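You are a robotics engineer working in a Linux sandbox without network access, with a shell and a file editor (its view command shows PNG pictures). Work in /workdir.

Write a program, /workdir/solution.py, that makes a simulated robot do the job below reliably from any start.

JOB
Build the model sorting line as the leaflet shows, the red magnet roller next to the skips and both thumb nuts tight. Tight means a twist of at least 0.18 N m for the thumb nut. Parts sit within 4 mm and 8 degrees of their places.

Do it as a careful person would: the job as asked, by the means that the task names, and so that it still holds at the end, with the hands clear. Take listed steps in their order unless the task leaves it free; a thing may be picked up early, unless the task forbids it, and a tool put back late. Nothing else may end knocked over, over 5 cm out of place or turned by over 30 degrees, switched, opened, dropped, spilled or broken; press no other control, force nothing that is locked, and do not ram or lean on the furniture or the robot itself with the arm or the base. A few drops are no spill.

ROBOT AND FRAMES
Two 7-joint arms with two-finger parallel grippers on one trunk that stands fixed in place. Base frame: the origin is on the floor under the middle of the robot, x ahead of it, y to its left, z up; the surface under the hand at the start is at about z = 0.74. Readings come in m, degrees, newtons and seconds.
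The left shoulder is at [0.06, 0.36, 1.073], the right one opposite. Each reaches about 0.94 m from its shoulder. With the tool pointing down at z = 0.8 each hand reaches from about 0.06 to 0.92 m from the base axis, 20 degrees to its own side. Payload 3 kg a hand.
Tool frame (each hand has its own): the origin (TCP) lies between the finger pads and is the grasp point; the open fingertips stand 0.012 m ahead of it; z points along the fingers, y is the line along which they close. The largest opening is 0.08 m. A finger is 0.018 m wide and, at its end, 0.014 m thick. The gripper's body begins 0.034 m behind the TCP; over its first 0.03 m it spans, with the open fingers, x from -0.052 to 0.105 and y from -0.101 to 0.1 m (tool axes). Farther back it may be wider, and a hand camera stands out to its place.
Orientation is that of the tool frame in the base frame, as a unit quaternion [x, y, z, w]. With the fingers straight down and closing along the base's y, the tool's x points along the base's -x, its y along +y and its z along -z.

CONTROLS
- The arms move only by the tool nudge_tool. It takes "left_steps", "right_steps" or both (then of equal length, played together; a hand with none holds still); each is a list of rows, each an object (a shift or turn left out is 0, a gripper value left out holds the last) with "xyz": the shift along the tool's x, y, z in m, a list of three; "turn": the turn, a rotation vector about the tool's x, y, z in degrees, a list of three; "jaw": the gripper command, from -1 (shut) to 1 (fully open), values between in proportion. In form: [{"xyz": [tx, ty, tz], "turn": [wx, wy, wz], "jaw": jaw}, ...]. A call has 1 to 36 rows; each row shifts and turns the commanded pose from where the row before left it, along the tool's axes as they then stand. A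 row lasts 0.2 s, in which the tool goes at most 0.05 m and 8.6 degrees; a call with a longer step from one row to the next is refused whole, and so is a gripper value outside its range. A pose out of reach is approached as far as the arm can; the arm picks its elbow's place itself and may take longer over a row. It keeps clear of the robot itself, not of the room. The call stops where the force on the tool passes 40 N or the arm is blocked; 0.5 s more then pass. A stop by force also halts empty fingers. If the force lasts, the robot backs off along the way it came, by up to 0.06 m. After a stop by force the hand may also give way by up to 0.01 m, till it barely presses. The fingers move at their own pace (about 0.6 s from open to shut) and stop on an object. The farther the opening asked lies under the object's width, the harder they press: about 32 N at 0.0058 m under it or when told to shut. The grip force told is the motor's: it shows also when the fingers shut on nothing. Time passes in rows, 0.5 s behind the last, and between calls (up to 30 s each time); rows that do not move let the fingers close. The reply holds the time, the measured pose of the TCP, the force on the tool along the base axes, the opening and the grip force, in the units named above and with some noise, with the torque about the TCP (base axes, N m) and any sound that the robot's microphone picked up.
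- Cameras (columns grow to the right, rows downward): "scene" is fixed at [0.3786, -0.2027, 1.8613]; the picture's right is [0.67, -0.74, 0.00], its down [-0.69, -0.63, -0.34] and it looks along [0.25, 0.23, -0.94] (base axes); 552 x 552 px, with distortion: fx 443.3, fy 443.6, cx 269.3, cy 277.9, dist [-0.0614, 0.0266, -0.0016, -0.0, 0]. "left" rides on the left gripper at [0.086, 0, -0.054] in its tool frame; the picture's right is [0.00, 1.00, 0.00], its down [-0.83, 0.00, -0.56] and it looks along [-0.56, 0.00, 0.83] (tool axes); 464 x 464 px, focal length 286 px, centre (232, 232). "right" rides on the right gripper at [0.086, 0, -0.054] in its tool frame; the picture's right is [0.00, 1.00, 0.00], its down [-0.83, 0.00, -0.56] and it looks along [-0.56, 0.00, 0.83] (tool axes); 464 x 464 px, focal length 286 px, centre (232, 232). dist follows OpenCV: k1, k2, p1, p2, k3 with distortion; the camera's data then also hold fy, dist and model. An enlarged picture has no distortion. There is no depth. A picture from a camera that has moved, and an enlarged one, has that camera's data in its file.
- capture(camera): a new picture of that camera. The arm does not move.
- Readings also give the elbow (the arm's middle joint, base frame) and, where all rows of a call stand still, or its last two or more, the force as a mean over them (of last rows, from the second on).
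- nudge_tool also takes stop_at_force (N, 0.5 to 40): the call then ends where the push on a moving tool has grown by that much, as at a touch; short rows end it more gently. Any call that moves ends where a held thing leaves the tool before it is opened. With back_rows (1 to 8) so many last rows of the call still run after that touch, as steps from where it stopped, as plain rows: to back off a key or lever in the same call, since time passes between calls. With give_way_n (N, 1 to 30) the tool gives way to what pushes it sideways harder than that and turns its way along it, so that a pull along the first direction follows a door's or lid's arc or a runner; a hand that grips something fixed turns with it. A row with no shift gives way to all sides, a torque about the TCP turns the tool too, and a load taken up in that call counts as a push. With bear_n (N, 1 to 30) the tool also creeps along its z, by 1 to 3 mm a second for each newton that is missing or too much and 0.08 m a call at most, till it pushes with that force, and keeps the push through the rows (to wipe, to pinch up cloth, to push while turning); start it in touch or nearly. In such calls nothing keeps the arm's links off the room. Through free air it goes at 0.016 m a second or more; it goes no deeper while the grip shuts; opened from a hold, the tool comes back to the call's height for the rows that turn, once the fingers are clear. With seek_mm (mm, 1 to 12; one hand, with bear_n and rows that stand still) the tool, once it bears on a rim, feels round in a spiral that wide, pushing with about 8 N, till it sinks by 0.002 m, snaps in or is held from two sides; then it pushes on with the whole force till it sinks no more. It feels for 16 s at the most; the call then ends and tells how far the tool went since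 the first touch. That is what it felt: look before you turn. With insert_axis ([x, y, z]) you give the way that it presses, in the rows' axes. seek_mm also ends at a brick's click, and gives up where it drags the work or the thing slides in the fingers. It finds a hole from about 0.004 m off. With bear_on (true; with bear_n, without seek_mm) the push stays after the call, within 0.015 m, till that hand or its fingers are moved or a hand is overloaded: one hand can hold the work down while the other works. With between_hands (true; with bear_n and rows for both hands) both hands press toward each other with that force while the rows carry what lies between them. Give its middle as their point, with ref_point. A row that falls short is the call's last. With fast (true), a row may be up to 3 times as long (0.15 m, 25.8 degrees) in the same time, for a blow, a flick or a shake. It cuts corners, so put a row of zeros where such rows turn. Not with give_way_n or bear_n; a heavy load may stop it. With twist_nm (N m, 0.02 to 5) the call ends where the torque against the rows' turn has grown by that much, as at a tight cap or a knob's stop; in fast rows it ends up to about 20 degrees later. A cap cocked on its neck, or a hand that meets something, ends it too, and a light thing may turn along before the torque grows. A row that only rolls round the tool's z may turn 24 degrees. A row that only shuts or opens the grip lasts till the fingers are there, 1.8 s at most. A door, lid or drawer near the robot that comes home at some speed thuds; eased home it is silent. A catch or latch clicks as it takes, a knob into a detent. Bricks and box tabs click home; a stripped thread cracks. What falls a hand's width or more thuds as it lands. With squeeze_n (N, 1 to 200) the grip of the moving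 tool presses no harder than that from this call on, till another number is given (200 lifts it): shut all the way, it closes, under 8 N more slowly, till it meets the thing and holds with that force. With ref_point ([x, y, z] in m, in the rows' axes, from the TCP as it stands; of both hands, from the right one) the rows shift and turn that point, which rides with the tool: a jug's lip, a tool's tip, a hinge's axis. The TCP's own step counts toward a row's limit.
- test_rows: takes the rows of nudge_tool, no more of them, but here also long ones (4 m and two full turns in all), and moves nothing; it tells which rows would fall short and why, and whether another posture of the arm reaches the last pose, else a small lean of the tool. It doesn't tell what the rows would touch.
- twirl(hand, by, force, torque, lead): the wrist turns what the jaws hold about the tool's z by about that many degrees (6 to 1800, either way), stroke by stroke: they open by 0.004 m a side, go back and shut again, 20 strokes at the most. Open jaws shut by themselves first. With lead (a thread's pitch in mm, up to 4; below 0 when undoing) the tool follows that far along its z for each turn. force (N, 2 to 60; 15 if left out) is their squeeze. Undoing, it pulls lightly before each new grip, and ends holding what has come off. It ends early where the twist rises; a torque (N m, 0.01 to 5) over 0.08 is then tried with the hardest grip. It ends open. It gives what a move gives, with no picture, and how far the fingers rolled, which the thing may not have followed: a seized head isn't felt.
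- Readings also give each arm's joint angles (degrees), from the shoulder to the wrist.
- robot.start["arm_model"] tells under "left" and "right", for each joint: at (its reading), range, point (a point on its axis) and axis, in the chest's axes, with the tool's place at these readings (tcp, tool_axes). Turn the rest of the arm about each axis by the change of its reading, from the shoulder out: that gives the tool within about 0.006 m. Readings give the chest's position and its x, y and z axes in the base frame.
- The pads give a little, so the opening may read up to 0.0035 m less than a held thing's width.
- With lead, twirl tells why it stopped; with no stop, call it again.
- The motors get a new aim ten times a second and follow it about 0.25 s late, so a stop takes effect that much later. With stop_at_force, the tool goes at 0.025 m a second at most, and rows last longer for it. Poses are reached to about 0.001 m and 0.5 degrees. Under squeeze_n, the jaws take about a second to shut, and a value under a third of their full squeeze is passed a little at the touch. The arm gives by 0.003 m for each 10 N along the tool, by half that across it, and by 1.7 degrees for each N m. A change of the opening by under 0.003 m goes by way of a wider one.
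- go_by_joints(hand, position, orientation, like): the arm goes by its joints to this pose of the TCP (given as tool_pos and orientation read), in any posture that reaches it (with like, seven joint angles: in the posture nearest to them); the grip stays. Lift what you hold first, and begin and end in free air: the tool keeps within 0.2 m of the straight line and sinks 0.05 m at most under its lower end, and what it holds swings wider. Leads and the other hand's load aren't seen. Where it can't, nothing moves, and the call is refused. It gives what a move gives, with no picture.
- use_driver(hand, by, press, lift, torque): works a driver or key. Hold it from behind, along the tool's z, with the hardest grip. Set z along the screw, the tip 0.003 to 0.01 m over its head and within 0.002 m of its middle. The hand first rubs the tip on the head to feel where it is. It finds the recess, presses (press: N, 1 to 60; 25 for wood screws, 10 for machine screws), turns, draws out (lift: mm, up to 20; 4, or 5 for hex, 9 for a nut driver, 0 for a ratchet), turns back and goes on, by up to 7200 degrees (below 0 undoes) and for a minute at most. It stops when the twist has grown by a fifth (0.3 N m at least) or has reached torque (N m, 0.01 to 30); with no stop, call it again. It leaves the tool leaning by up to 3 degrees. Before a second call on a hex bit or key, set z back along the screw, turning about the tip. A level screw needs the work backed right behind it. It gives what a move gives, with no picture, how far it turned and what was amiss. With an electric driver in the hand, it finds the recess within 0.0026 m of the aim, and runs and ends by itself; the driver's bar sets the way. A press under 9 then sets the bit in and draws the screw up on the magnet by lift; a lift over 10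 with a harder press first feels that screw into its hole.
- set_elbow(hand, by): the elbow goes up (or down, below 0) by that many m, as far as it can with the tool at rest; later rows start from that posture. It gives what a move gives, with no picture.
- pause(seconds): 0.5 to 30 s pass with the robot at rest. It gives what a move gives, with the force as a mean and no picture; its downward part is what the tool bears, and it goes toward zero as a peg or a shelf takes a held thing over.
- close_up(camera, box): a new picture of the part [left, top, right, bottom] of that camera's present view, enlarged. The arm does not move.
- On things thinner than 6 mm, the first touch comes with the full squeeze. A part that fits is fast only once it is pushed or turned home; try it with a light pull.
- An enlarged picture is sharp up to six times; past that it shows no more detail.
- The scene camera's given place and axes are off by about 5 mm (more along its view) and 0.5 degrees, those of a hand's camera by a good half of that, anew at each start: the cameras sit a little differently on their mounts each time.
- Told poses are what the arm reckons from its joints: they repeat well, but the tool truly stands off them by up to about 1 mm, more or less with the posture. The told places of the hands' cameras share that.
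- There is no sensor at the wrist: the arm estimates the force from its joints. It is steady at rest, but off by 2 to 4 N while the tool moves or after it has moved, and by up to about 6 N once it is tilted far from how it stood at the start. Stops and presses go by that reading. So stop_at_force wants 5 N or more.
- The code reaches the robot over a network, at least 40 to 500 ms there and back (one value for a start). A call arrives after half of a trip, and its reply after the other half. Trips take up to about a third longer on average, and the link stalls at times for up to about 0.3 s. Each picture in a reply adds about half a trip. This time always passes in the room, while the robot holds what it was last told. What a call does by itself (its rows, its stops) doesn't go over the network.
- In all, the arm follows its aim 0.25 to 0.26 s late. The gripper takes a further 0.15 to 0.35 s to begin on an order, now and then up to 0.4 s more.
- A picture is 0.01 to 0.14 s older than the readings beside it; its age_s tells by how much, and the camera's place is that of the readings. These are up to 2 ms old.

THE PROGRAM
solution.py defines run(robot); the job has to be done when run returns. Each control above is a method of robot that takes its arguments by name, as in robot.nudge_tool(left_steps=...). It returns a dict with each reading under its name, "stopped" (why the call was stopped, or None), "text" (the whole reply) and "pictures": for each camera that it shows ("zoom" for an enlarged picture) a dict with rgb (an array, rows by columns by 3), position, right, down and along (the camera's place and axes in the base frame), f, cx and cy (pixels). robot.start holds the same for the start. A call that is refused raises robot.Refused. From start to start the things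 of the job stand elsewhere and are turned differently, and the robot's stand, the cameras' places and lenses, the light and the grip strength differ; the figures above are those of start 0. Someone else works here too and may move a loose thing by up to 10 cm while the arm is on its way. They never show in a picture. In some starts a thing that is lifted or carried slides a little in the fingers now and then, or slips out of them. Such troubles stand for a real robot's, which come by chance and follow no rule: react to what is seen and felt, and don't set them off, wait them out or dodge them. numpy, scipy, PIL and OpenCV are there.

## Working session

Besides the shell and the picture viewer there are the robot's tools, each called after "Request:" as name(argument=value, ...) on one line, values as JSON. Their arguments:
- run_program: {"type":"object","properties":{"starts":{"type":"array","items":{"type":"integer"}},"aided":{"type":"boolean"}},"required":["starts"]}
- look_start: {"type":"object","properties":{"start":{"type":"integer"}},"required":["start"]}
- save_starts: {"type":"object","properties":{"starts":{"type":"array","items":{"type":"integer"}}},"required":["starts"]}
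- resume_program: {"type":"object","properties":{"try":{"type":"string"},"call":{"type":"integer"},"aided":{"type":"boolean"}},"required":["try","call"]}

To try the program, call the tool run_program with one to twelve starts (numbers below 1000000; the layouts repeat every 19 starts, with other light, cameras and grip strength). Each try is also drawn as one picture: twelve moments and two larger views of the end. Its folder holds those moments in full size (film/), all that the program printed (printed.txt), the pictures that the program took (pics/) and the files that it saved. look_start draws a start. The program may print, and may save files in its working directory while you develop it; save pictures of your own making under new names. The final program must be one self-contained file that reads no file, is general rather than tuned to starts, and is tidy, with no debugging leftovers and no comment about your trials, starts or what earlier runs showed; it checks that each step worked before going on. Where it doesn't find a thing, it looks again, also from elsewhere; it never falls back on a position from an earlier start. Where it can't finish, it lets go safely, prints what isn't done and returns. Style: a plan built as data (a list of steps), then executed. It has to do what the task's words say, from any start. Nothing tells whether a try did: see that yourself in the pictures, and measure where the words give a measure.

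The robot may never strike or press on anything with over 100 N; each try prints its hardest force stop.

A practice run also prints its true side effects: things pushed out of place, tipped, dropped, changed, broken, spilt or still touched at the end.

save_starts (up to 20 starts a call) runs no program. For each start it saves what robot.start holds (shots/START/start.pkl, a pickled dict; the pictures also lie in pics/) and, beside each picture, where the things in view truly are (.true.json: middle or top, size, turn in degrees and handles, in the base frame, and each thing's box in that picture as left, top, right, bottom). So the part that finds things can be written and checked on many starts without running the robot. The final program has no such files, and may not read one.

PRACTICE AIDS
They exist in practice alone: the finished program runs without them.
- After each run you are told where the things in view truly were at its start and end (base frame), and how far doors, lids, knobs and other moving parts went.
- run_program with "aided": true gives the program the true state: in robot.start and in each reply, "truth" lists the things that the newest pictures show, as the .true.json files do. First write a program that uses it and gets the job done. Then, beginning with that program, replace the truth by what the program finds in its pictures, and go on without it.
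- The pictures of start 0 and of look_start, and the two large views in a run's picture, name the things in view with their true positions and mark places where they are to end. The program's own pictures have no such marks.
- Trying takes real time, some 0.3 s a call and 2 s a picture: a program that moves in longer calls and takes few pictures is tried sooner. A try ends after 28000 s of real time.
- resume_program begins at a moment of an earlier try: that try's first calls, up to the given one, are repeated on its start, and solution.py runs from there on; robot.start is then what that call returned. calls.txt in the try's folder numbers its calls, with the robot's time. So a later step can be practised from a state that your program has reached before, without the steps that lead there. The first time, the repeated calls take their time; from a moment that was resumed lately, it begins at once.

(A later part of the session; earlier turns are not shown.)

Request:
run_program(starts=[50,51,52,53,54,55,56,58,59,66,67,68])

```text
start 50: the program ran to its end; ended at 1017 s after 449 calls; force stops 0; side effects: none; picture: runs/023_start50/film.png
truly, at the start (base frame, m): side frame middle [0.722, 0.375, 0.779], turned -90.0 degrees; pillar middle [0.765, -0.21, 0.79], turned -90.0 degrees; green skip middle [0.674, -0.119, 0.768], turned -77.0 degrees; side frame middle [0.778, 0.375, 0.779], turned -90.0 degrees; pillar middle [0.765, -0.27, 0.79], turned -90.0 degrees; yellow skip middle [0.65, -0.239, 0.768], turned -107.0 degrees; roller middle [0.625, 0.454, 0.762], turned -90.0 degrees; roller middle [0.625, 0.374, 0.762], turned -90.0 degrees; roller middle [0.625, 0.334, 0.762], turned -90.0 degrees; roller middle [0.625, 0.294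, 0.762], turned -90.0 degrees; magnet roller middle [0.625, 0.414, 0.762], turned -90.0 degrees; feed chute middle [0.739, 0.036, 0.798], turned 25.0 degrees; camera bridge middle [0.664, -0.346, 0.753], turned -85.0 degrees; thumb nut middle [0.53, -0.13, 0.756], turned -161.0 degrees; thumb nut middle [0.526, -0.23, 0.756], turned -153.0 degrees; sorting line base middle [0.6, 0.083, 0.809], turned -90.0 degrees
truly, at the end (base frame, m): side frame middle [0.565, 0.089, 0.782], turned 90.0 degrees; pillar middle [0.655, 0.107, 0.806], turned -64.0 degrees; green skip middle [0.567, -0.043, 0.774], turned -90.0 degrees; side frame middle [0.633, 0.089, 0.782], turned -90.0 degrees; pillar middle [0.543, 0.106, 0.806], turned -85.0 degrees; yellow skip middle [0.633, -0.043, 0.774], turned -90.0 degrees; roller middle [0.599, 0.052, 0.802], turned -90.0 degrees; roller middle [0.6, 0.089, 0.802], turned -90.0 degrees; roller middle [0.599, 0.16, 0.802], turned -90.0 degrees; roller middle [0.6, 0.124, 0.802], turned -89.0 degrees; magnet roller middle [0.599, 0.016, 0.802], turned -89.0 degrees; feed chute middle [0.599, 0.209, 0.804], turned -90.0 degrees; camera bridge middle [0.599, 0.106, 0.859], turned -90.0 degrees; thumb nut middle [0.543, 0.107, 0.865], turned 180.0 degrees; thumb nut middle [0.655, 0.107, 0.865], turned -162.0 degrees; orange t-shirt middle [0.604, 0.657, 0.77], its own corners (two of the hem, then the upper outer ends) [[0.636, 0.668, 0.748], [0.61, 0.675, 0.741], [0.546, 0.743, 0.741], [0.631, 0.557, 0.742]], the middle of its top edge [0.56, 0.64, 0.742], 22% lying open
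Setback: the pillar slipped out of the fingers
Setback: the camera bridge slipped out of the fingers
Setback: the thumb nut slipped out of the fingers

start 51: the program ran to its end; ended at 969 s after 415 calls; force stops 0; side effects: none; picture: runs/023_start51/film.png
truly, at the start (base frame, m): side frame middle [0.772, 0.225, 0.779], turned -90.0 degrees; pillar middle [0.815, -0.36, 0.79], turned -90.0 degrees; green skip middle [0.73, -0.285, 0.768], turned -90.0 degrees; side frame middle [0.828, 0.225, 0.779], turned -90.0 degrees; pillar middle [0.815, -0.42, 0.79], turned -90.0 degrees; yellow skip middle [0.704, -0.351, 0.768], turned -7.0 degrees; roller middle [0.675, 0.305, 0.762], turned -90.0 degrees; roller middle [0.675, 0.225, 0.762], turned -90.0 degrees; roller middle [0.675, 0.185, 0.762], turned -90.0 degrees; roller middle [0.675, 0.145, 0.762], turned -90.0 degrees; magnet roller middle [0.675, 0.265, 0.762], turned -90.0 degrees; feed chute middle [0.828, -0.186, 0.798], turned -98.0 degrees; camera bridge middle [0.879, -0.422, 0.756], turned 10.0 degrees; thumb nut middle [0.551, -0.265, 0.749], turned -79.0 degrees; thumb nut middle [0.551, -0.367, 0.749], turned 9.0 degrees; orange t-shirt middle [0.654, 0.507, 0.77], its own corners (two of the hem, then the upper outer ends) [[0.686, 0.518, 0.748], [0.66, 0.525, 0.741], [0.596, 0.593, 0.741], [0.681, 0.407, 0.742]], the middle of its top edge [0.61, 0.49, 0.742], 22% lying open
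truly, at the end (base frame, m): side frame middle [0.615, -0.061, 0.782], turned -90.0 degrees; pillar middle [0.593, -0.044, 0.806], turned -80.0 degrees; green skip middle [0.616, -0.194, 0.774], turned 90.0 degrees; side frame middle [0.683, -0.061, 0.782], turned -90.0 degrees; pillar middle [0.705, -0.043, 0.806], turned -80.0 degrees; yellow skip middle [0.682, -0.193, 0.774], turned 90.0 degrees; roller middle [0.649, -0.098, 0.802], turned -90.0 degrees; roller middle [0.649, 0.011, 0.802], turned -90.0 degrees; roller middle [0.649, -0.025, 0.802], turned -90.0 degrees; roller middle [0.65, -0.062, 0.802], turned -90.0 degrees; magnet roller middle [0.65, -0.133, 0.802], turned -90.0 degrees; feed chute middle [0.649, 0.059, 0.804], turned -90.0 degrees; camera bridge middle [0.649, -0.043, 0.859], turned -90.0 degrees; thumb nut middle [0.593, -0.043, 0.865], turned -122.0 degrees; thumb nut middle [0.705, -0.043, 0.865], turned 2.0 degrees; orange t-shirt middle [0.654, 0.507, 0.77], its own corners (two of the hem, then the upper outer ends) [[0.686, 0.518, 0.748], [0.66, 0.525, 0.741], [0.596, 0.593, 0.741], [0.681, 0.407, 0.742]], the middle of its top edge [0.61, 0.49, 0.742], 22% lying open

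start 52: the program ran to its end; ended at 964 s after 415 calls; force stops 0; side effects: none; picture: runs/023_start52/film.png
truly, at the start (base frame, m): side frame middle [0.722, 0.325, 0.779], turned -90.0 degrees; pillar middle [0.765, -0.26, 0.79], turned -90.0 degrees; green skip middle [0.666, -0.177, 0.768], turned -32.0 degrees; side frame middle [0.778, 0.325, 0.779], turned -90.0 degrees; pillar middle [0.765, -0.32, 0.79], turned -90.0 degrees; yellow skip middle [0.68, -0.26, 0.768], turned -90.0 degrees; roller middle [0.625, 0.405, 0.762], turned -90.0 degrees; roller middle [0.625, 0.325, 0.762], turned -90.0 degrees; roller middle [0.625, 0.285, 0.762], turned -90.0 degrees; roller middle [0.625, 0.245, 0.762], turned -90.0 degrees; magnet roller middle [0.625, 0.365, 0.762], turned -90.0 degrees; feed chute middle [0.75, 0.013, 0.798], turned -132.0 degrees; camera bridge middle [0.816, -0.376, 0.755], turned -81.0 degrees; thumb nut middle [0.562, -0.174, 0.756], turned 175.0 degrees; thumb nut middle [0.523, -0.305, 0.756], turned 140.0 degrees; sorting line base middle [0.6, 0.033, 0.809], turned -90.0 degrees
truly, at the end (base frame, m): side frame middle [0.634, 0.039, 0.782], turned -90.0 degrees; pillar middle [0.544, 0.057, 0.806], turned -71.0 degrees; green skip middle [0.567, -0.094, 0.774], turned 90.0 degrees; side frame middle [0.566, 0.039, 0.782], turned -90.0 degrees; yellow skip middle [0.633, -0.093, 0.774], turned -90.0 degrees; roller middle [0.6, 0.003, 0.802], turned -90.0 degrees; roller middle [0.599, 0.11, 0.802], turned -90.0 degrees; roller middle [0.6, 0.075, 0.802], turned -90.0 degrees; roller middle [0.6, 0.038, 0.802], turned -90.0 degrees; magnet roller middle [0.6, -0.033, 0.802], turned -90.0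 degrees; feed chute middle [0.6, 0.159, 0.804], turned -90.0 degrees; camera bridge middle [0.599, 0.057, 0.859], turned -90.0 degrees; thumb nut middle [0.543, 0.057, 0.865], turned 118.0 degrees; orange t-shirt middle [0.604, 0.607, 0.77], its own corners (two of the hem, then the upper outer ends) [[0.636, 0.618, 0.748], [0.61, 0.625, 0.741], [0.545, 0.693, 0.741], [0.631, 0.507, 0.742]], the middle of its top edge [0.56, 0.59, 0.742], 22% lying open; red napkin middle [0.634, -0.5, 0.752], its own corners [[0.666, -0.526, 0.741], [0.622, -0.573, 0.761], [0.582, -0.536, 0.752], [0.71, -0.419, 0.741]], 33% lying open; recycling station waste flap middle [0.066, 0.658, 0.768], turned to -0.0 degrees (shut 0.0, open 70.0)
truly, parts that move: recycling station waste flap turns from 0 (shut) to 70 (open) degrees: -0 at the start, -0 to -0 on the way, -0 at the end

start 53: the program ran to its end; ended at 973 s after 446 calls; force stops 0; side effects: none; picture: runs/023_start53/film.png
truly, at the start (base frame, m): side frame middle [0.722, 0.375, 0.779], turned -90.0 degrees; pillar middle [0.765, -0.21, 0.79], turned -90.0 degrees; green skip middle [0.68, -0.135, 0.768], turned -90.0 degrees; side frame middle [0.778, 0.375, 0.779], turned -90.0 degrees; pillar middle [0.765, -0.27, 0.79], turned -90.0 degrees; yellow skip middle [0.701, -0.231, 0.768], turned -16.0 degrees; roller middle [0.625, 0.454, 0.762], turned -90.0 degrees; roller middle [0.625, 0.374, 0.762], turned -90.0 degrees; roller middle [0.625, 0.334, 0.762], turned -90.0 degrees; roller middle [0.625, 0.294, 0.762], turned -90.0 degrees; magnet roller middle [0.625, 0.414, 0.762], turned -90.0 degrees; feed chute middle [0.859, -0.224, 0.79], turned -118.0 degrees; camera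 bridge middle [0.811, -0.347, 0.755], turned 121.0 degrees; thumb nut middle [0.6, -0.135, 0.756], turned -90.0 degrees; thumb nut middle [0.542, -0.234, 0.756], turned 14.0 degrees; red napkin middle [0.634, -0.45, 0.752], its own corners [[0.665, -0.477, 0.741], [0.621, -0.524, 0.761], [0.582, -0.486, 0.752], [0.709, -0.37, 0.741]], 33% lying open
truly, at the end (base frame, m): side frame middle [0.566, 0.088, 0.782], turned -90.0 degrees; pillar middle [0.544, 0.107, 0.806], turned -80.0 degrees; green skip middle [0.566, -0.044, 0.774], turned -90.0 degrees; side frame middle [0.634, 0.088, 0.782], turned -90.0 degrees; pillar middle [0.655, 0.107, 0.806], turned -79.0 degrees; yellow skip middle [0.633, -0.044, 0.774], turned 90.0 degrees; roller middle [0.601, 0.052, 0.802], turned -90.0 degrees; roller middle [0.6, 0.16, 0.802], turned -90.0 degrees; roller middle [0.6, 0.123, 0.802], turned -90.0 degrees; roller middle [0.6, 0.087, 0.802], turned -90.0 degrees; magnet roller middle [0.6, 0.015, 0.802], turned -90.0 degrees; feed chute middle [0.6, 0.208, 0.804], turned -90.0 degrees; camera bridge middle [0.6, 0.106, 0.859], turned 90.0 degrees; thumb nut middle [0.544, 0.106, 0.865], turned -151.0 degrees; thumb nut middle [0.656, 0.106, 0.865], turned -1.0 degrees; orange t-shirt middle [0.604, 0.657, 0.77], its own corners (two of the hem, then the upper outer ends) [[0.636, 0.668, 0.748], [0.61, 0.675, 0.741], [0.546, 0.743, 0.741], [0.631, 0.557, 0.742]], the middle of its top edge [0.56, 0.64, 0.742], 22% lying open

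start 54: the program ran to its end; ended at 951 s after 410 calls; force stops 1, the hardest at 40 N; side effects: none; picture: runs/023_start54/film.png
truly, at the start (base frame, m): side frame middle [0.772, 0.375, 0.779], turned -90.0 degrees; pillar middle [0.815, -0.21, 0.79], turned -90.0 degrees; green skip middle [0.77, -0.038, 0.768], turned 172.0 degrees; side frame middle [0.828, 0.375, 0.779], turned -90.0 degrees; pillar middle [0.815, -0.27, 0.79], turned -90.0 degrees; yellow skip middle [0.73, -0.21, 0.768], turned -90.0 degrees; roller middle [0.675, 0.454, 0.762], turned -90.0 degrees; roller middle [0.675, 0.374, 0.762], turned -90.0 degrees; roller middle [0.675, 0.334, 0.762], turned -90.0 degrees; roller middle [0.675, 0.294, 0.762], turned -90.0 degrees; magnet roller middle [0.675, 0.414, 0.762], turned -90.0 degrees; feed chute middle [0.882, -0.268, 0.79], turned -109.0 degrees; camera bridge middle [0.717, -0.296, 0.767], turned 70.0 degrees; thumb nut middle [0.618, -0.13, 0.756], turned 149.0 degrees; thumb nut middle [0.669, -0.208, 0.756], turned -90.0 degrees; sorting line base middle [0.65, 0.083, 0.809], turned -90.0 degrees
truly, at the end (base frame, m): side frame middle [0.616, 0.089, 0.782], turned -90.0 degrees; pillar middle [0.706, 0.107, 0.806], turned -60.0 degrees; green skip middle [0.616, -0.043, 0.774], turned -90.0 degrees; side frame middle [0.684, 0.089, 0.782], turned -90.0 degrees; pillar middle [0.594, 0.108, 0.806], turned -79.0 degrees; yellow skip middle [0.683, -0.043, 0.774], turned -90.0 degrees; roller middle [0.65, 0.052, 0.802], turned -90.0 degrees; roller middle [0.65, 0.161, 0.802], turned -90.0 degrees; roller middle [0.65, 0.124, 0.802], turned -90.0 degrees; roller middle [0.65, 0.089,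 0.802], turned -90.0 degrees; magnet roller middle [0.65, 0.017, 0.802], turned -90.0 degrees; feed chute middle [0.65, 0.209, 0.804], turned -90.0 degrees; camera bridge middle [0.649, 0.108, 0.859], turned 90.0 degrees; thumb nut middle [0.706, 0.107, 0.865], turned 152.0 degrees; thumb nut middle [0.594, 0.108, 0.865], turned -118.0 degrees; orange t-shirt middle [0.654, 0.657, 0.77], its own corners (two of the hem, then the upper outer ends) [[0.686, 0.668, 0.748], [0.66, 0.675, 0.741], [0.596, 0.743, 0.741], [0.681, 0.557, 0.742]], the middle of its top edge [0.61, 0.64, 0.742], 22% lying open

start 55: the program ran to its end; ended at 1043 s after 461 calls; force stops 0; side effects: none; picture: runs/023_start55/film.png
truly, at the start (base frame, m): side frame middle [0.772, 0.225, 0.779], turned -90.0 degrees; pillar middle [0.815, -0.36, 0.79], turned -90.0 degrees; green skip middle [0.714, -0.291, 0.768], turned -135.0 degrees; side frame middle [0.828, 0.225, 0.779], turned -90.0 degrees; pillar middle [0.815, -0.42, 0.79], turned -90.0 degrees; yellow skip middle [0.73, -0.36, 0.768], turned -90.0 degrees; roller middle [0.675, 0.305, 0.762], turned -90.0 degrees; roller middle [0.675, 0.225, 0.762], turned -90.0 degrees; roller middle [0.675, 0.185, 0.762], turned -90.0 degrees; roller middle [0.675, 0.145, 0.762], turned -90.0 degrees; magnet roller middle [0.675, 0.265, 0.762], turned -90.0 degrees; feed chute middle [0.775, -0.089, 0.798], turned -98.0 degrees; camera bridge middle [0.899, -0.456, 0.755], turned -44.0 degrees; thumb nut middle [0.567, -0.26, 0.756], turned 35.0 degrees; thumb nut middle [0.601, -0.344, 0.756], turned -23.0 degrees; sorting line base middle [0.65, -0.067, 0.809], turned -90.0 degrees
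truly, at the end (base frame, m): side frame middle [0.683, -0.061, 0.782], turned -90.0 degrees; pillar middle [0.594, -0.043, 0.806], turned -80.0 degrees; green skip middle [0.617, -0.193, 0.774], turned -90.0 degrees; side frame middle [0.615, -0.061, 0.782], turned -90.0 degrees; yellow skip middle [0.683, -0.193, 0.774], turned -90.0 degrees; roller middle [0.648, -0.097, 0.802], turned -90.0 degrees; roller middle [0.649, 0.011, 0.802], turned -90.0 degrees; roller middle [0.65, -0.025, 0.802], turned -90.0 degrees; roller middle [0.65, -0.061, 0.802], turned -90.0 degrees; magnet roller middle [0.649, -0.132, 0.802], turned -90.0 degrees; feed chute middle [0.649, 0.06, 0.804], turned -90.0 degrees; camera bridge middle [0.649, -0.042, 0.859], turned -90.0 degrees; thumb nut middle [0.593, -0.043, 0.865], turned 1.0 degrees; orange t-shirt middle [0.654, 0.507, 0.77], its own corners (two of the hem, then the upper outer ends) [[0.686, 0.518, 0.748], [0.66, 0.525, 0.741], [0.596, 0.593, 0.741], [0.681, 0.407, 0.742]], the middle of its top edge [0.61, 0.49, 0.742], 22% lying open; red napkin middle [0.684, -0.599, 0.752], its own corners [[0.716, -0.626, 0.741], [0.672, -0.673, 0.761], [0.632, -0.636, 0.752], [0.76, -0.519, 0.741]], 33% lying open
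Setback: the side frame slipped out of the fingers
Setback: the camera bridge is not seen on the pillars

start 56: the program ran to its end; ended at 444 s after 295 calls; force stops 0; side effects: none; picture: runs/023_start56/film.png
truly, at the start (base frame, m): side frame middle [0.722, 0.225, 0.779], turned -90.0 degrees; pillar middle [0.765, -0.36, 0.79], turned -90.0 degrees; green skip middle [0.728, -0.184, 0.768], turned -148.0 degrees; side frame middle [0.778, 0.225, 0.779], turned -90.0 degrees; pillar middle [0.765, -0.42, 0.79], turned -90.0 degrees; yellow skip middle [0.68, -0.36, 0.768], turned -90.0 degrees; roller middle [0.625, 0.304, 0.762], turned -90.0 degrees; roller middle [0.625, 0.224, 0.762], turned -90.0 degrees; roller middle [0.625, 0.184, 0.762], turned -90.0 degrees; roller middle [0.625, 0.144, 0.762], turned -90.0 degrees; magnet roller middle [0.625, 0.264, 0.762], turned -90.0 degrees; feed chute middle [0.645, -0.282, 0.798], turned -56.0 degrees; camera bridge middle [0.547, -0.479, 0.755], turned -96.0 degrees; thumb nut middle [0.561, -0.292, 0.756], turned -76.0 degrees; thumb nut middle [0.6, -0.355, 0.756], turned -90.0 degrees; sorting line base middle [0.6, -0.067, 0.809], turned -90.0 degrees
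truly, at the end (base frame, m): side frame middle [0.566, -0.06, 0.782], turned -90.0 degrees; pillar middle [0.766, -0.36, 0.79], turned -90.0 degrees; green skip middle [0.728, -0.184, 0.768], turned -148.0 degrees; side frame middle [0.634, -0.06, 0.782], turned -90.0 degrees; pillar middle [0.765, -0.42, 0.79], turned -90.0 degrees; yellow skip middle [0.68, -0.36, 0.768], turned -90.0 degrees; roller middle [0.601, -0.097, 0.802], turned -90.0 degrees; roller middle [0.601, 0.012, 0.802], turned -90.0 degrees; roller middle [0.6, -0.024, 0.802], turned -90.0 degrees; roller middle [0.599, -0.061, 0.802], turned -90.0 degrees; magnet roller middle [0.6, -0.132, 0.802], turned -90.0 degrees; feed chute middle [0.645, -0.282, 0.798], turned -56.0 degrees; camera bridge middle [0.547, -0.479, 0.755], turned -96.0 degrees; thumb nut middle [0.561, -0.292, 0.756], turned -76.0 degrees; thumb nut middle [0.6, -0.355, 0.756], turned -90.0 degrees; orange t-shirt middle [0.604, 0.507, 0.77], its own corners (two of the hem, then the upper outer ends) [[0.636, 0.518, 0.748], [0.61, 0.525, 0.741], [0.546, 0.593, 0.741], [0.631, 0.407, 0.742]], the middle of its top edge [0.56, 0.49, 0.742], 22% lying open
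Setback: the base was not where it had been
Setback: the pillar is not where it was
Setback: the fingers met something on their way down
Setback: the fingers met something on their way down
Setback: the fingers met something on their way down
Setback: the fingers met something on their way down
Setback: the fingers met something on their way down
Setback: the fingers met something on their way down
Setback: the fingers met something on their way down
Setback: the fingers met something on their way down
Setback: the fingers met something on their way down
Stopped: the fingers met something on their way down
Not done: fit the yellow skip in the far pocket
Not done: fit the green skip in the near pocket
Not done: fit the feed chute in the square pocket
Not done: fit the pillar over the far stud
Not done: fit the pillar over the near stud
Not done: fit the camera bridge on the pillars
Not done: fit the thumb nut on the far stud
Not done: fit the thumb nut on the near stud
Not done: tighten the thumb nut on the far stud
Not done: tighten the thumb nut on the near stud

start 58: the program ran to its end; ended at 1016 s after 424 calls; force stops 0; side effects: none; picture: runs/023_start58/film.png
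truly, at the start (base frame, m): side frame middle [0.722, 0.375, 0.779], turned -90.0 degrees; pillar middle [0.765, -0.21, 0.79], turned -90.0 degrees; green skip middle [0.68, -0.135, 0.768], turned -90.0 degrees; side frame middle [0.778, 0.375, 0.779], turned -90.0 degrees; pillar middle [0.765, -0.27, 0.79], turned -90.0 degrees; yellow skip middle [0.68, -0.21, 0.768], turned -90.0 degrees; roller middle [0.625, 0.455, 0.762], turned -90.0 degrees; roller middle [0.625, 0.375, 0.762], turned -90.0 degrees; roller middle [0.625, 0.335, 0.762], turned -90.0 degrees; roller middle [0.625, 0.295, 0.762], turned -90.0 degrees; magnet roller middle [0.625, 0.415, 0.762], turned -90.0 degrees; feed chute middle [0.602, -0.136, 0.798], turned 70.0 degrees; camera bridge middle [0.832, -0.294, 0.755], turned -173.0 degrees; thumb nut middle [0.513, -0.178, 0.756], turned -88.0 degrees; thumb nut middle [0.61, -0.237, 0.756], turned 32.0 degrees; orange t-shirt middle [0.604, 0.657, 0.77], its own corners (two of the hem, then the upper outer ends) [[0.636, 0.668, 0.748], [0.61, 0.675, 0.741], [0.545, 0.743, 0.741], [0.631, 0.557, 0.742]], the middle of its top edge [0.56, 0.64, 0.742], 22% lying open
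truly, at the end (base frame, m): side frame middle [0.634, 0.089, 0.782], turned -90.0 degrees; pillar middle [0.545, 0.107, 0.806], turned -85.0 degrees; green skip middle [0.568, -0.043, 0.774], turned -90.0 degrees; side frame middle [0.566, 0.089, 0.782], turned -90.0 degrees; pillar middle [0.656, 0.108, 0.806], turned -74.0 degrees; yellow skip middle [0.633, -0.042, 0.774], turned 90.0 degrees; roller middle [0.6, 0.053, 0.802], turned -90.0 degrees; roller middle [0.6, 0.161, 0.802], turned -90.0 degrees; roller middle [0.601, 0.125, 0.802], turned -90.0 degrees; roller middle [0.601, 0.089, 0.802], turned -90.0 degrees; magnet roller middle [0.601, 0.017, 0.802], turned -90.0 degrees; feed chute middle [0.6, 0.21, 0.804], turned -90.0 degrees; camera bridge middle [0.6, 0.107, 0.859], turned 90.0 degrees; thumb nut middle [0.656, 0.108, 0.865], turned -120.0 degrees; thumb nut middle [0.544, 0.108, 0.865], turned 2.0 degrees; orange t-shirt middle [0.604, 0.657, 0.77], its own corners (two of the hem, then the upper outer ends) [[0.636, 0.668, 0.748], [0.61, 0.675, 0.741], [0.545, 0.743, 0.741], [0.631, 0.557, 0.742]], the middle of its top edge [0.56, 0.64, 0.742], 22% lying open
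Setback: the side frame slipped out of the fingers
Setback: the feed chute was in the way

start 59: the program ran to its end; ended at 525 s after 351 calls; force stops 0; side effects: none; picture: runs/023_start59/film.png
truly, at the start (base frame, m): side frame middle [0.772, 0.275, 0.779], turned -90.0 degrees; pillar middle [0.815, -0.31, 0.79], turned -90.0 degrees; green skip middle [0.73, -0.235, 0.768], turned -90.0 degrees; side frame middle [0.828, 0.275, 0.779], turned -90.0 degrees; pillar middle [0.815, -0.37, 0.79], turned -90.0 degrees; yellow skip middle [0.708, -0.31, 0.768], turned -61.0 degrees; roller middle [0.675, 0.354, 0.762], turned -90.0 degrees; roller middle [0.675, 0.274, 0.762], turned -90.0 degrees; roller middle [0.675, 0.234, 0.762], turned -90.0 degrees; roller middle [0.675, 0.194, 0.762], turned -90.0 degrees; magnet roller middle [0.675, 0.314, 0.762], turned -90.0 degrees; feed chute middle [0.905, -0.326, 0.79], turned -85.0 degrees; camera bridge middle [0.601, -0.386, 0.764], turned -95.0 degrees; thumb nut middle [0.561, -0.214, 0.756], turned -144.0 degrees; thumb nut middle [0.613, -0.333, 0.756], turned 58.0 degrees; sorting line base middle [0.65, -0.017, 0.809], turned -90.0 degrees
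truly, at the end (base frame, m): side frame middle [0.616, -0.012, 0.782], turned -90.0 degrees; pillar middle [0.5, -0.138, 0.782], turned -89.0 degrees; green skip middle [0.618, -0.143, 0.774], turned -90.0 degrees; side frame middle [0.684, -0.012, 0.782], turned -90.0 degrees; pillar middle [0.5, 0.105, 0.782], turned -83.0 degrees; yellow skip middle [0.683, -0.144, 0.774], turned 90.0 degrees; roller middle [0.651, -0.048, 0.802], turned -90.0 degrees; roller middle [0.65, 0.06, 0.802], turned -90.0 degrees; roller middle [0.65, 0.024, 0.802], turned -90.0 degrees; roller middle [0.65, -0.012, 0.802], turned -90.0 degrees; magnet roller middle [0.65, -0.084, 0.802], turned -90.0 degrees; feed chute middle [0.923, -0.307, 0.79], turned -116.0 degrees; camera bridge middle [0.601, -0.387, 0.764], turned -95.0 degrees; thumb nut middle [0.561, -0.214, 0.756], turned -144.0 degrees; thumb nut middle [0.613, -0.333, 0.756], turned 58.0 degrees; orange t-shirt middle [0.654, 0.557, 0.77], its own corners (two of the hem, then the upper outer ends) [[0.686, 0.568, 0.748], [0.66, 0.575, 0.741], [0.596, 0.643, 0.741], [0.681, 0.457, 0.742]], the middle of its top edge [0.61, 0.54, 0.742], 22% lying open
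Setback: the green skip slipped out of the fingers
Setback: the fingers did not close on the part
Setback: the feed chute is not where it was
Setback: the pillar was in the way
Setback: the pillar was in the way
Setback: the fingers did not close on the part
Setback: the fingers did not close on the part
Setback: the fingers did not close on the part
Setback: the fingers did not close on the part
Setback: the fingers did not close on the part
Setback: the fingers did not close on the part
Stopped: the fingers did not close on the part
Not done: fit the feed chute in the square pocket
Not done: fit the pillar over the far stud
Not done: fit the pillar over the near stud
Not done: fit the camera bridge on the pillars
Not done: fit the thumb nut on the far stud
Not done: fit the thumb nut on the near stud
Not done: tighten the thumb nut on the far stud
Not done: tighten the thumb nut on the near stud

start 66: the program ran to its end; ended at 935 s after 416 calls; force stops 0; side effects: none; picture: runs/023_start66/film.png
truly, at the start (base frame, m): side frame middle [0.772, 0.325, 0.779], turned -90.0 degrees; pillar middle [0.815, -0.26, 0.79], turned -90.0 degrees; green skip middle [0.712, -0.186, 0.768], turned -112.0 degrees; side frame middle [0.828, 0.325, 0.779], turned -90.0 degrees; pillar middle [0.815, -0.32, 0.79], turned -90.0 degrees; yellow skip middle [0.73, -0.26, 0.768], turned -90.0 degrees; roller middle [0.675, 0.404, 0.762], turned -90.0 degrees; roller middle [0.675, 0.324, 0.762], turned -90.0 degrees; roller middle [0.675, 0.284, 0.762], turned -90.0 degrees; roller middle [0.675, 0.244, 0.762], turned -90.0 degrees; magnet roller middle [0.675, 0.364, 0.762], turned -90.0 degrees; feed chute middle [0.903, -0.263, 0.79],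 turned 121.0 degrees; camera bridge middle [0.695, -0.327, 0.767], turned -90.0 degrees; thumb nut middle [0.585, -0.156, 0.756], turned 61.0 degrees; thumb nut middle [0.574, -0.212, 0.756], turned 159.0 degrees; sorting line base middle [0.65, 0.033, 0.809], turned -90.0 degrees
truly, at the end (base frame, m): side frame middle [0.617, 0.039, 0.782], turned -90.0 degrees; pillar middle [0.706, 0.056, 0.806], turned -74.0 degrees; green skip middle [0.618, -0.094, 0.774], turned -90.0 degrees; side frame middle [0.685, 0.039, 0.782], turned -90.0 degrees; pillar middle [0.594, 0.056, 0.806], turned -81.0 degrees; yellow skip middle [0.683, -0.093, 0.774], turned -90.0 degrees; roller middle [0.651, 0.002, 0.802], turned -89.0 degrees; roller middle [0.651, 0.038, 0.802], turned -90.0 degrees; roller middle [0.651, 0.11, 0.802], turned -90.0 degrees; roller middle [0.651, 0.074, 0.802], turned -90.0 degrees; magnet roller middle [0.65, -0.034, 0.802], turned -91.0 degrees; feed chute middle [0.65, 0.159, 0.804], turned -90.0 degrees; camera bridge middle [0.65, 0.057, 0.859], turned -91.0 degrees; thumb nut middle [0.594, 0.057, 0.865], turned 1.0 degrees; thumb nut middle [0.706, 0.057, 0.865], turned 92.0 degrees; orange t-shirt middle [0.654, 0.607, 0.77], its own corners (two of the hem, then the upper outer ends) [[0.686, 0.618, 0.748], [0.66, 0.625, 0.741], [0.596, 0.693, 0.741], [0.681, 0.507, 0.742]], the middle of its top edge [0.61, 0.59, 0.742], 22% lying open

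start 67: the program ran to its end; ended at 398 s after 264 calls; force stops 0; side effects: none; picture: runs/023_start67/film.png
truly, at the start (base frame, m): side frame middle [0.722, 0.325, 0.779], turned -90.0 degrees; pillar middle [0.765, -0.26, 0.79], turned -90.0 degrees; green skip middle [0.741, -0.082, 0.768], turned -74.0 degrees; side frame middle [0.778, 0.325, 0.779], turned -90.0 degrees; pillar middle [0.765, -0.32, 0.79], turned -90.0 degrees; yellow skip middle [0.667, -0.251, 0.768], turned 95.0 degrees; roller middle [0.625, 0.405, 0.762], turned -90.0 degrees; roller middle [0.625, 0.325, 0.762], turned -90.0 degrees; roller middle [0.625, 0.285, 0.762], turned -90.0 degrees; roller middle [0.625, 0.245, 0.762], turned -90.0 degrees; magnet roller middle [0.625, 0.365, 0.762], turned -90.0 degrees; feed chute middle [0.453, -0.234, 0.764], turned 178.0 degrees; camera bridge middle [0.533, -0.324, 0.763], turned 68.0 degrees; thumb nut middle [0.645, -0.199, 0.756], turned 178.0 degrees; thumb nut middle [0.6, -0.255, 0.756], turned -90.0 degrees; orange t-shirt middle [0.604, 0.607, 0.77], its own corners (two of the hem, then the upper outer ends) [[0.636, 0.618, 0.748], [0.61, 0.625, 0.741], [0.545, 0.693, 0.741], [0.631, 0.507, 0.742]], the middle of its top edge [0.56, 0.59, 0.742], 22% lying open
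truly, at the end (base frame, m): side frame middle [0.566, 0.039, 0.782], turned -90.0 degrees; pillar middle [0.765, -0.26, 0.79], turned -90.0 degrees; green skip middle [0.568, -0.092, 0.774], turned -90.0 degrees; side frame middle [0.635, 0.039, 0.782], turned -90.0 degrees; pillar middle [0.765, -0.32, 0.79], turned -90.0 degrees; yellow skip middle [0.634, -0.093, 0.774], turned 90.0 degrees; roller middle [0.601, 0.003, 0.802], turned -89.0 degrees; roller middle [0.601, 0.111, 0.802], turned -90.0 degrees; roller middle [0.6, 0.075, 0.802], turned -90.0 degrees; roller middle [0.6, 0.039, 0.802], turned -90.0 degrees; magnet roller middle [0.6, -0.033, 0.802], turned -89.0 degrees; feed chute middle [0.453, -0.234, 0.764], turned 178.0 degrees; camera bridge middle [0.533, -0.324, 0.763], turned 68.0 degrees; thumb nut middle [0.645, -0.199, 0.756], turned 178.0 degrees; thumb nut middle [0.6, -0.255, 0.756], turned -90.0 degrees; orange t-shirt middle [0.604, 0.607, 0.77], its own corners (two of the hem, then the upper outer ends) [[0.636, 0.618, 0.748], [0.61, 0.625, 0.741], [0.545, 0.693, 0.741], [0.631, 0.507, 0.742]], the middle of its top edge [0.56, 0.59, 0.742], 22% lying open
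Setback: no feed chute can be taken
Setback: no feed chute can be taken
Setback: no feed chute can be taken
Setback: no feed chute can be taken
Setback: no feed chute can be taken
Setback: no feed chute can be taken
Setback: no feed chute can be taken
Setback: no feed chute can be taken
Setback: no feed chute can be taken
Setback: no feed chute can be taken
Stopped: no feed chute can be taken
Not done: fit the feed chute in the square pocket
Not done: fit the pillar over the far stud
Not done: fit the pillar over the near stud
Not done: fit the camera bridge on the pillars
Not done: fit the thumb nut on the far stud
Not done: fit the thumb nut on the near stud
Not done: tighten the thumb nut on the far stud
Not done: tighten the thumb nut on the near stud

start 68: the program ran to its end; ended at 594 s after 378 calls; force stops 0; side effects: none; picture: runs/023_start68/film.png
truly, at the start (base frame, m): side frame middle [0.822, 0.225, 0.779], turned -90.0 degrees; pillar middle [0.865, -0.36, 0.79], turned -90.0 degrees; green skip middle [0.78, -0.285, 0.768], turned -90.0 degrees; side frame middle [0.878, 0.225, 0.779], turned -90.0 degrees; pillar middle [0.865, -0.42, 0.79], turned -90.0 degrees; yellow skip middle [0.768, -0.371, 0.768], turned -161.0 degrees; roller middle [0.725, 0.304, 0.762], turned -90.0 degrees; roller middle [0.725, 0.224, 0.762], turned -90.0 degrees; roller middle [0.725, 0.184, 0.762], turned -90.0 degrees; roller middle [0.725, 0.144, 0.762], turned -90.0 degrees; magnet roller middle [0.725, 0.264, 0.762], turned -90.0 degrees; feed chute middle [0.835, -0.149, 0.798], turned -63.0 degrees; camera bridge middle [0.913, -0.503, 0.756], turned 63.0 degrees; thumb nut middle [0.63, -0.279, 0.756], turned 28.0 degrees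; thumb nut middle [0.6, -0.352, 0.751], turned -62.0 degrees; sorting line base middle [0.7, -0.067, 0.809], turned -90.0 degrees
truly, at the end (base frame, m): side frame middle [0.734, -0.061, 0.782], turned -90.0 degrees; pillar middle [0.644, -0.043, 0.806], turned -57.0 degrees; green skip middle [0.667, -0.193, 0.774], turned -90.0 degrees; side frame middle [0.666, -0.061, 0.782], turned 90.0 degrees; pillar middle [0.755, -0.043, 0.806], turned -89.0 degrees; yellow skip middle [0.732, -0.193, 0.774], turned -90.0 degrees; roller middle [0.7, -0.097, 0.802], turned -90.0 degrees; roller middle [0.699, 0.011, 0.802], turned -90.0 degrees; roller middle [0.7, -0.026, 0.802], turned -90.0 degrees; roller middle [0.699, -0.061, 0.802], turned -90.0 degrees; magnet roller middle [0.701, -0.134, 0.802], turned -90.0 degrees; feed chute middle [0.7, 0.059, 0.804], turned -90.0 degrees; camera bridge middle [0.96, -0.535, 0.755], turned 61.0 degrees; thumb nut middle [0.63, -0.279, 0.756], turned 28.0 degrees; thumb nut middle [0.599, -0.352, 0.751], turned -62.0 degrees; orange t-shirt middle [0.704, 0.507, 0.77], its own corners (two of the hem, then the upper outer ends) [[0.736, 0.518, 0.748], [0.71, 0.525, 0.741], [0.646, 0.593, 0.741], [0.731, 0.407, 0.742]], the middle of its top edge [0.66, 0.49, 0.742], 22% lying open
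Setback: the yellow skip slipped out of the fingers
Setback: the feed chute is not where it was
Setback: the pillar slipped out of the fingers
Setback: the camera bridge is not where it was
Setback: no camera bridge can be taken
Setback: no camera bridge can be taken
Setback: no camera bridge can be taken
Setback: no camera bridge can be taken
Setback: no camera bridge can be taken
Setback: no camera bridge can be taken
Setback: no camera bridge can be taken
Setback: no camera bridge can be taken
Setback: no camera bridge can be taken
Stopped: no camera bridge can be taken
Not done: fit the camera bridge on the pillars
Not done: fit the thumb nut on the far stud
Not done: fit the thumb nut on the near stud
Not done: tighten the thumb nut on the far stud
Not done: tighten the thumb nut on the near stud
```

```bash
cd /workdir; grep -h END runs/023_start*/log.txt; echo; sed -n '/TAKE.*black/,$p' runs/023_start56/log.txt | grep -v "held\|  move" | tail -62 | head -48 | cut -c1-220
```

```text
[449] END todo 0 sim 1016.6 cpu 81 real 1796
[415] END todo 0 sim 968.6 cpu 79 real 1734
[415] END todo 0 sim 963.6 cpu 80 real 1762
[446] END todo 0 sim 973.1 cpu 86 real 1753
[410] END todo 0 sim 950.6 cpu 67 real 1739
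[461] END todo 0 sim 1043.2 cpu 86 real 1851
[295] END todo 10 sim 444.2 cpu 78 real 825
[424] END todo 0 sim 1015.8 cpu 73 real 1767
[351] END todo 8 sim 525.3 cpu 68 real 937
[416] END todo 0 sim 934.6 cpu 78 real 1760
[264] END todo 8 sim 398.1 cpu 77 real 788
[378] END todo 5 sim 594.4 cpu 91 real 1120

[152] base [ 0.47 -0.91  0.25 -0.14  0.02  0.17] support 0.32
[155]   glide off [-0.17  0.39  2.88] [ 0.08 -0.23 -0.01] dF [ 0.3 -2.1  6.1] 
[160] sight black roller off [-0.92 -1.11 -0.05] 0.7 support 1.0
[160] TAKE left black roller [ 25.99 250.96  -3.27] grasp [6.  0.  3.5] x [1. 0. 0.] z [ 0.  0. -1.] cost 1.9 cpu 55 real 551 sim 262.9
[164] examine black roller off [-0.21  0.17  0.7 ] 0.1 support 0.97
[167]   glide off [-0.39 -0.18 -0.11] [-0.11 -0.04 -0.2 ] dF [-0.3 -0.5  0.1] 
[175] base [-0.27 -0.91  0.55 -0.13 -0.16  0.  ] support 0.58
[178]   glide off [ 0.33 -0.37  1.57] [-0.04 -0.23 -0.13] dF [ 0.5 -0.6  3.2] 
[183] sight black roller off [ 0.78  0.17 -0.21] 0.3 support 1.0
[183] TAKE left black roller [ 25.97 291.18  -2.97] grasp [0.  0.  3.5] x [-1.  0.  0.] z [ 0.  0. -1.] cost 1.2 cpu 62 real 611 sim 301.4
[186] examine black roller off [-0.45  0.05  0.8 ] 0.4 support 0.96
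[189]   glide off [ 0.26  0.22 -0.  ] [-0.11  0.1   0.27] dF [-1.5  1.8  1.3] 
[197] base [ 0.11 -0.85  0.47 -0.17 -0.05  0.18] support 0.57
[200]   glide off [0.92 0.26 1.44] [ 0.17 -0.15 -0.09] dF [-2.   1.8  3.1] 
[205] sight black roller off [ 0.93  0.04 -0.27] 0.1 support 0.98
[205] TAKE right pillar [ 165.73 -293.3    27.48] grasp [ 0.  0. 81.] x [0. 1. 0.] z [ 0.  0. -1.] cost 0.0 cpu 65 real 654 sim 332.4
[208] scan right 1.1s 1 pics ?pillar [ 165.64 -353.44   27.99] tilt 4; ?pillar [ 165.73 -293.3    27.48] tilt 0
[209] examine pillar off [-1.52  0.54  0.1 ] 1.4 support 0.23
[209] SETBACK the pillar is not where it was
[212] scan right 1.1s 2 pics 
[213] examine pillar off [-2.73  0.34 -0.63] 2.1 support 0.22
[217] examine pillar off [-1.15  0.57 -0.14] 2.1 support 0.25
[220] scan right 0.7s 2 pics 
[225] scan right 1.6s 4 pics 
[230] scan left 0.7s 3 pics +pillar [ 89.91 269.19  -3.64] tilt 88; +pillar [-24.33 306.05  -4.57] tilt 91
[230] TAKE right yellow skip [  80.52 -293.14    4.81] grasp [25.6  0.  37. ] x [ 0. -1.  0.] z [ 0.  0. -1.] cost 1.0 cpu 74 real 718 sim 370.4
[234] examine yellow skip off [-0.05  0.33 -1.96] 0.5 support 0.91
[237]   glide off [ 1.26  0.23 12.15] [-0.05 -0.77  0.  ] dF [-0.3 -0.8  1.5] stopped in row 5 
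[238] SETBACK the fingers met something on their way down
[238] TAKE right yellow skip [  80.46 -292.81    5.23] grasp [25.6  0.  37. ] x [ 0. -1.  0.] z [ 0.  0. -1.] cost 0.8 cpu 75 real 738 sim 385.9
[241] examine yellow skip off [-0.03 -0.01 -2.02] 0.2 support 0.93
[244]   glide off [ 1.25  0.16 12.18] [ 0.14 -0.56 -0.19] dF [-2.8  0.2  0.1] stopped in row 5 
[245] SETBACK the fingers met something on their way down
[245] TAKE right yellow skip [  80.43 -292.82    5.31] grasp [25.6  0.  37. ] x [ 0. -1.  0.] z [ 0.  0. -1.] cost 0.8 cpu 75 real 748 sim 392.7
[248] examine yellow skip off [-0.04 -0.19 -2.29] 0.2 support 0.92
[251]   glide off [ 1.44  0.17 12.33] [-0.26 -0.65 -0.27] dF [-0.4  0.1  2.6] stopped in row 5 
[252] SETBACK the fingers met something on their way down
[252] TAKE right yellow skip [  80.39 -293.01    5.23] grasp [25.6  0.  37. ] x [ 0. -1.  0.] z [ 0.  0. -1.] cost 0.8 cpu 75 real 758 sim 399.6
[255] examine yellow skip off [ 0.1   0.24 -1.74] 0.3 support 0.92
[258]   glide off [ 1.2  -0.81 11.76] [ 0.04 -0.68  0.08] dF [-0.4  0.6  1.8] stopped in row 5 
[259] SETBACK the fingers met something on their way down
[259] TAKE right yellow skip [  80.49 -292.76    5.31] grasp [25.6  0.  37. ] x [ 0. -1.  0.] z [ 0.  0. -1.] cost 0.8 cpu 76 real 767 sim 406.4
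[262] examine yellow skip off [-0.28  0.06 -2.09] 0.4 support 0.9
[265]   glide off [ 0.88  0.11 12.44] [-0.11 -0.61  0.15] dF [-0.3 -0.7 -0.1] stopped in row 5 
[266] SETBACK the fingers met something on their way down
[266] TAKE right yellow skip [  80.21 -292.7     5.18] grasp [25.6  0.  37. ] x [ 0. -1.  0.] z [ 0.  0. -1.] cost 0.8 cpu 76 real 777 sim 413.2
[269] examine yellow skip off [-0.    0.12 -2.08] 0.1 support 0.92
[272]   glide off [ 1.09 -0.04 12.61] [ 0.22 -0.2  -0.12] dF [-0.8 -0.1  2.4] stopped in row 4 
```

```bash
cd /workdir && sed -n '/TAKE.*green/,$p' runs/023_start59/log.txt | grep -v "  move" | head -44 | cut -c1-220; echo; sed -n '/TAKE.*yellow/,$p' runs/023_start68/log.txt | grep -v "  move\|held\|base" | head -40 | cut -c1-220
```

```text
[205] TAKE right green skip [  81.25 -216.53    5.25] grasp [25.6  0.  37. ] x [0. 1. 0.] z [ 0.  0. -1.] cost 0.5 cpu 53 real 634 sim 309.2
[208] examine green skip off [-0.66 -0.54 -1.61] 1.4 support 0.79
[211]   glide off [ 0.03 -0.26  0.53] [-0.02 -0.35 -0.21] dF [-0.2 -0.5  0.4] 
[213] SETBACK the green skip slipped out of the fingers
[216] scan right 1.0s 2 pics +green skip [  80.54 -217.04    5.04] tilt 0
[216] TAKE right green skip [  80.54 -217.04    5.04] grasp [ 0.   20.65 37.  ] x [1. 0. 0.] z [ 0.  0. -1.] cost 0.3 cpu 54 real 654 sim 324.7
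[219] examine green skip off [ 0.91  0.06 -2.1 ] 0.6 support 0.87
[222]   glide off [-0.29 -0.28  0.36] [-0.12 -0.19 -0.23] dF [-0.2 -0.3  0.7] 
[226] held green skip change(tool) [0.3  0.05 2.19 0.36 0.86 0.46] support 0.91 opening 0.0023
[229] held green skip change(tool) [ 0.14 -0.02 -0.2   0.38  0.15 -0.26] support 0.86 opening 0.0023
[230] base [ 0.18 -1.65  0.15  0.01  0.02  0.11] support 0.9
[233]   glide off [ 0.7  -0.33  1.41] [0.39 0.08 0.01] dF [-0.8 -0.8  2.5] 
[238] sight green skip off [ 1.66  0.5  -0.87] 0.8 support 0.99
[238] TAKE right feed chute [ 257.63 -307.09   26.53] grasp [-23.  -2.  74.] x [-1.  0.  0.] z [ 0.  0. -1.] cost 2.7 cpu 57 real 697 sim 350.9
[241] examine feed chute off [-2.7  -0.03 -0.02] 0.6 support 1.0
[244]   glide off [ 0.17 -0.01 -0.22] [ 0.02 -0.1   0.07] dF [ 1.  -0.5  0.2] 
[248] SETBACK the fingers did not close on the part
[248] TAKE right feed chute [ 254.93 -307.12   26.5 ] grasp [-23.  -2.  74.] x [-1.  0.  0.] z [ 0.  0. -1.] cost 2.7 cpu 58 real 714 sim 366.3
[251] examine feed chute off [ 0.12 -0.23 -0.04] 0.4 support 0.08
[252] SETBACK the feed chute is not where it was
[252] TAKE right pillar [ 164.54 -291.28   27.62] grasp [ 0.  0. 81.] x [0. 1. 0.] z [ 0.  0. -1.] cost 0.1 cpu 61 real 727 sim 367.6
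[255] examine pillar off [ 0.02 -0.56 -0.16] 0.3 support 1.0
[258]   glide off [-0.34 -0.31 -0.62] [-0.01  0.26  0.04] dF [ 0.9 -1.6 -1.5] 
[262] held pillar change(tool) [-0.46 -0.01 -0.27 -0.57 -0.48  0.1 ] support 0.99 opening 0.0194
[264]   glide off [0.9  0.8  7.24] [-0.01 -0.02 -0.21] dF [0.7 1.1 0.1] stopped in row 10
[267] SETBACK the pillar was in the way
[269] scan right 0.2s 1 pics ?pillar [-148.83 -119.97   19.58] tilt 0
[270] examine pillar off [-1.22 -0.01 -0.37] 0.3 support 0.99
[270] TAKE right pillar [ 165.56 -351.51   27.51] grasp [ 0.  0. 81.] x [0. 1. 0.] z [ 0.  0. -1.] cost 0.1 cpu 63 real 770 sim 394.8
[273] examine pillar off [-0.39 -0.05 -0.16] 0.4 support 1.0
[276]   glide off [-0.13  0.45  0.08] [ 0.18  0.1  -0.26] dF [0.8 0.3 1.6] 
[280] held pillar change(tool) [ 0.1   0.01  0.45  0.43 -0.16 -0.1 ] support 0.99 opening 0.0191
[282]   glide off [0.16 0.56 8.17] [0.03 0.21 0.  ] dF [-0.5 -1.9  0.5] stopped in row 9 
[285] SETBACK the pillar was in the way
[289] examine pillar off [-0.32  2.44 -0.31] 0.4 support 1.0
[289] TAKE right feed chute [ 272.81 -288.5    26.41] grasp [-23.  -2.  74.] x [-1.  0.  0.] z [ 0.  0. -1.] cost 3.5 cpu 64 real 824 sim 435.1
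[293] examine feed chute off [ 0.02  0.24 -0.35] 0.1 support 0.95
[296]   glide off [-0.01 -0.19 -0.09] [ 0.04 -0.01 -0.06] dF [ 0.7 -0.1 -0.2] 
[300] SETBACK the fingers did not close on the part
[300] TAKE right feed chute [ 272.82 -288.26   26.41] grasp [-23.  -2.  74.] x [-1.  0.  0.] z [ 0.  0. -1.] cost 3.5 cpu 65 real 849 sim 457.4
[303] examine feed chute off [-0.29  0.21 -0.06] 0.0 support 0.96
[306]   glide off [ 0.39 -0.9   0.04] [-0.27 -0.15  0.49] dF [ 1.1 -0.1 -0.6] 
[310] SETBACK the fingers did not close on the part
[310] TAKE right feed chute [ 272.54 -288.06   26.39] grasp [-23.  -2.  74.] x [-1.  0.  0.] z [ 0.  0. -1.] cost 3.5 cpu 65 real 864 sim 469.8

[191] TAKE right yellow skip [  66.08 -301.77    4.81] grasp [25.6  0.  37. ] x [0. 1. 0.] z [ 0.  0. -1.] cost 1.2 cpu 54 real 621 sim 302.3
[195] examine yellow skip off [ 1.22 -1.78 -1.81] 0.7 support 0.92
[198]   glide off [ 0.13 -0.32  0.64] [ 0.08  0.11 -0.08] dF [ 1.4  3.4 -0.8] 
[200] SETBACK the yellow skip slipped out of the fingers
[202] scan right 0.3s 1 pics ?yellow skip [  66.38 -305.38    5.65] tilt 1
[203] examine yellow skip off [ 0.16  0.07 -2.24] 0.6 support 0.9
[203] TAKE right yellow skip [  66.53 -305.31    5.52] grasp [25.6  0.  37. ] x [0. 1. 0.] z [ 0.  0. -1.] cost 1.2 cpu 55 real 647 sim 325.9
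[206] examine yellow skip off [ 0.42 -0.87 -2.55] 0.9 support 0.93
[209]   glide off [-0.72 -0.31 -0.57] [ 0.02 -0.17  0.06] dF [ 0.4  1.7 -0.8] 
[220]   glide off [0.04 0.32 1.29] [-0.14 -0.09 -0.11] dF [0.3 1.4 2.3] 
[225] sight yellow skip off [-0.33  0.28 -0.42] 0.5 support 0.98
[225] TAKE right green skip [  79.19 -215.1     5.13] grasp [ 0.   20.65 37.  ] x [1. 0. 0.] z [ 0.  0. -1.] cost 0.5 cpu 57 real 692 sim 355.0
[228] examine green skip off [ 0.33 -1.75 -1.91] 0.9 support 0.84
[231]   glide off [ 0.09 -1.04  0.18] [ 0.08 -0.01  0.18] dF [-3.8 -0.8 -0.9] 
[242]   glide off [-0.12 -0.36  1.87] [ 0.08 -0.11  0.15] dF [-0.5 -1.   4.6] 
[247] sight green skip off [ 0.5   0.6  -0.22] 0.6 support 0.87
[247] TAKE right feed chute [133.97 -77.91  35.71] grasp [ 0. 12. 82.] x [ 0. -1.  0.] z [ 0.  0. -1.] cost 1.5 cpu 60 real 745 sim 383.7
[250] examine feed chute off [ 1.13 -1.84  1.61] 5.1 support 0.45
[250] SETBACK the feed chute is not where it was
[253] scan right 2.6s 2 pics 
[254] examine feed chute off [0.54 0.01 0.93] 0.5 support 0.48
[258] scan right 1.1s 2 pics +feed chute [134.34 -80.42  34.69] tilt 0
[258] TAKE right feed chute [134.34 -80.42  34.69] grasp [ 0.  2. 79.] x [ 0. -1.  0.] z [ 0.  0. -1.] cost 0.8 cpu 69 real 787 sim 408.9
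[261] examine feed chute off [ 1.51 -1.98 -0.91] 0.6 support 0.98
[264]   glide off [ 0.08  0.84 -0.31] [-0.2  -0.11  0.25] dF [ 0.7  0.5 -0.1] 
[275]   glide off [0.83 0.64 1.59] [-0.2   0.32  0.14] dF [-1.7  0.6  4.6] 
[280] sight feed chute off [-0.07 -0.37  0.38] 1.0 support 0.97
[280] TAKE right pillar [ 159.81 -349.78   28.06] grasp [ 0.  0. 81.] x [0. 1. 0.] z [ 0.  0. -1.] cost 0.9 cpu 72 real 843 sim 442.0
[283] examine pillar off [ 0.84 -2.4   0.18] 0.1 support 1.0
[286]   glide off [-0.34  0.99  0.88] [ 0.06 -0.06 -0.13] dF [-0.3  0.   1.4] 
[297]   glide off [0.32 0.1  0.16] [ 0.11  0.04 -0.19] dF [ 0.4  1.5 -0.4] 
[298]   glide off [ 0.16  0.15 87.56] [ 0.11  0.04 -0.19] dF [ 1.6 -1.4  0.7] stopped in row 4 
[299]   press {} [ 0.2  0.2 -0.1] [-1.4 -1.8  7.9] 
[300]   press {'seek_mm': 3} [  0.4  -1.2 -83.4] [-0.7 -0.6  2.6] 
[301]   press {} [-0.4  0.  -8.4] [-1.2 -3.1  2.4] 
[302]   glide off [0.27 0.38 1.46] [-0.13  0.15  0.15] dF [0.5 1.3 3.1] 
[307] sight pillar off [-0.42 -0.26  0.79] 0.4 support 0.9
[307] TAKE right pillar [ 162.08 -291.5    29.11] grasp [ 0.  0. 81.] x [0. 1. 0.] z [ 0.  0. -1.] cost 0.7 cpu 75 real 957 sim 491.4
[310] examine pillar off [ 0.28 -1.68  0.05] 0.2 support 0.93
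[313]   glide off [-0.12  0.34  0.18] [0.31 0.04 0.07] dF [ 0.8 -1.   1.6] 
```

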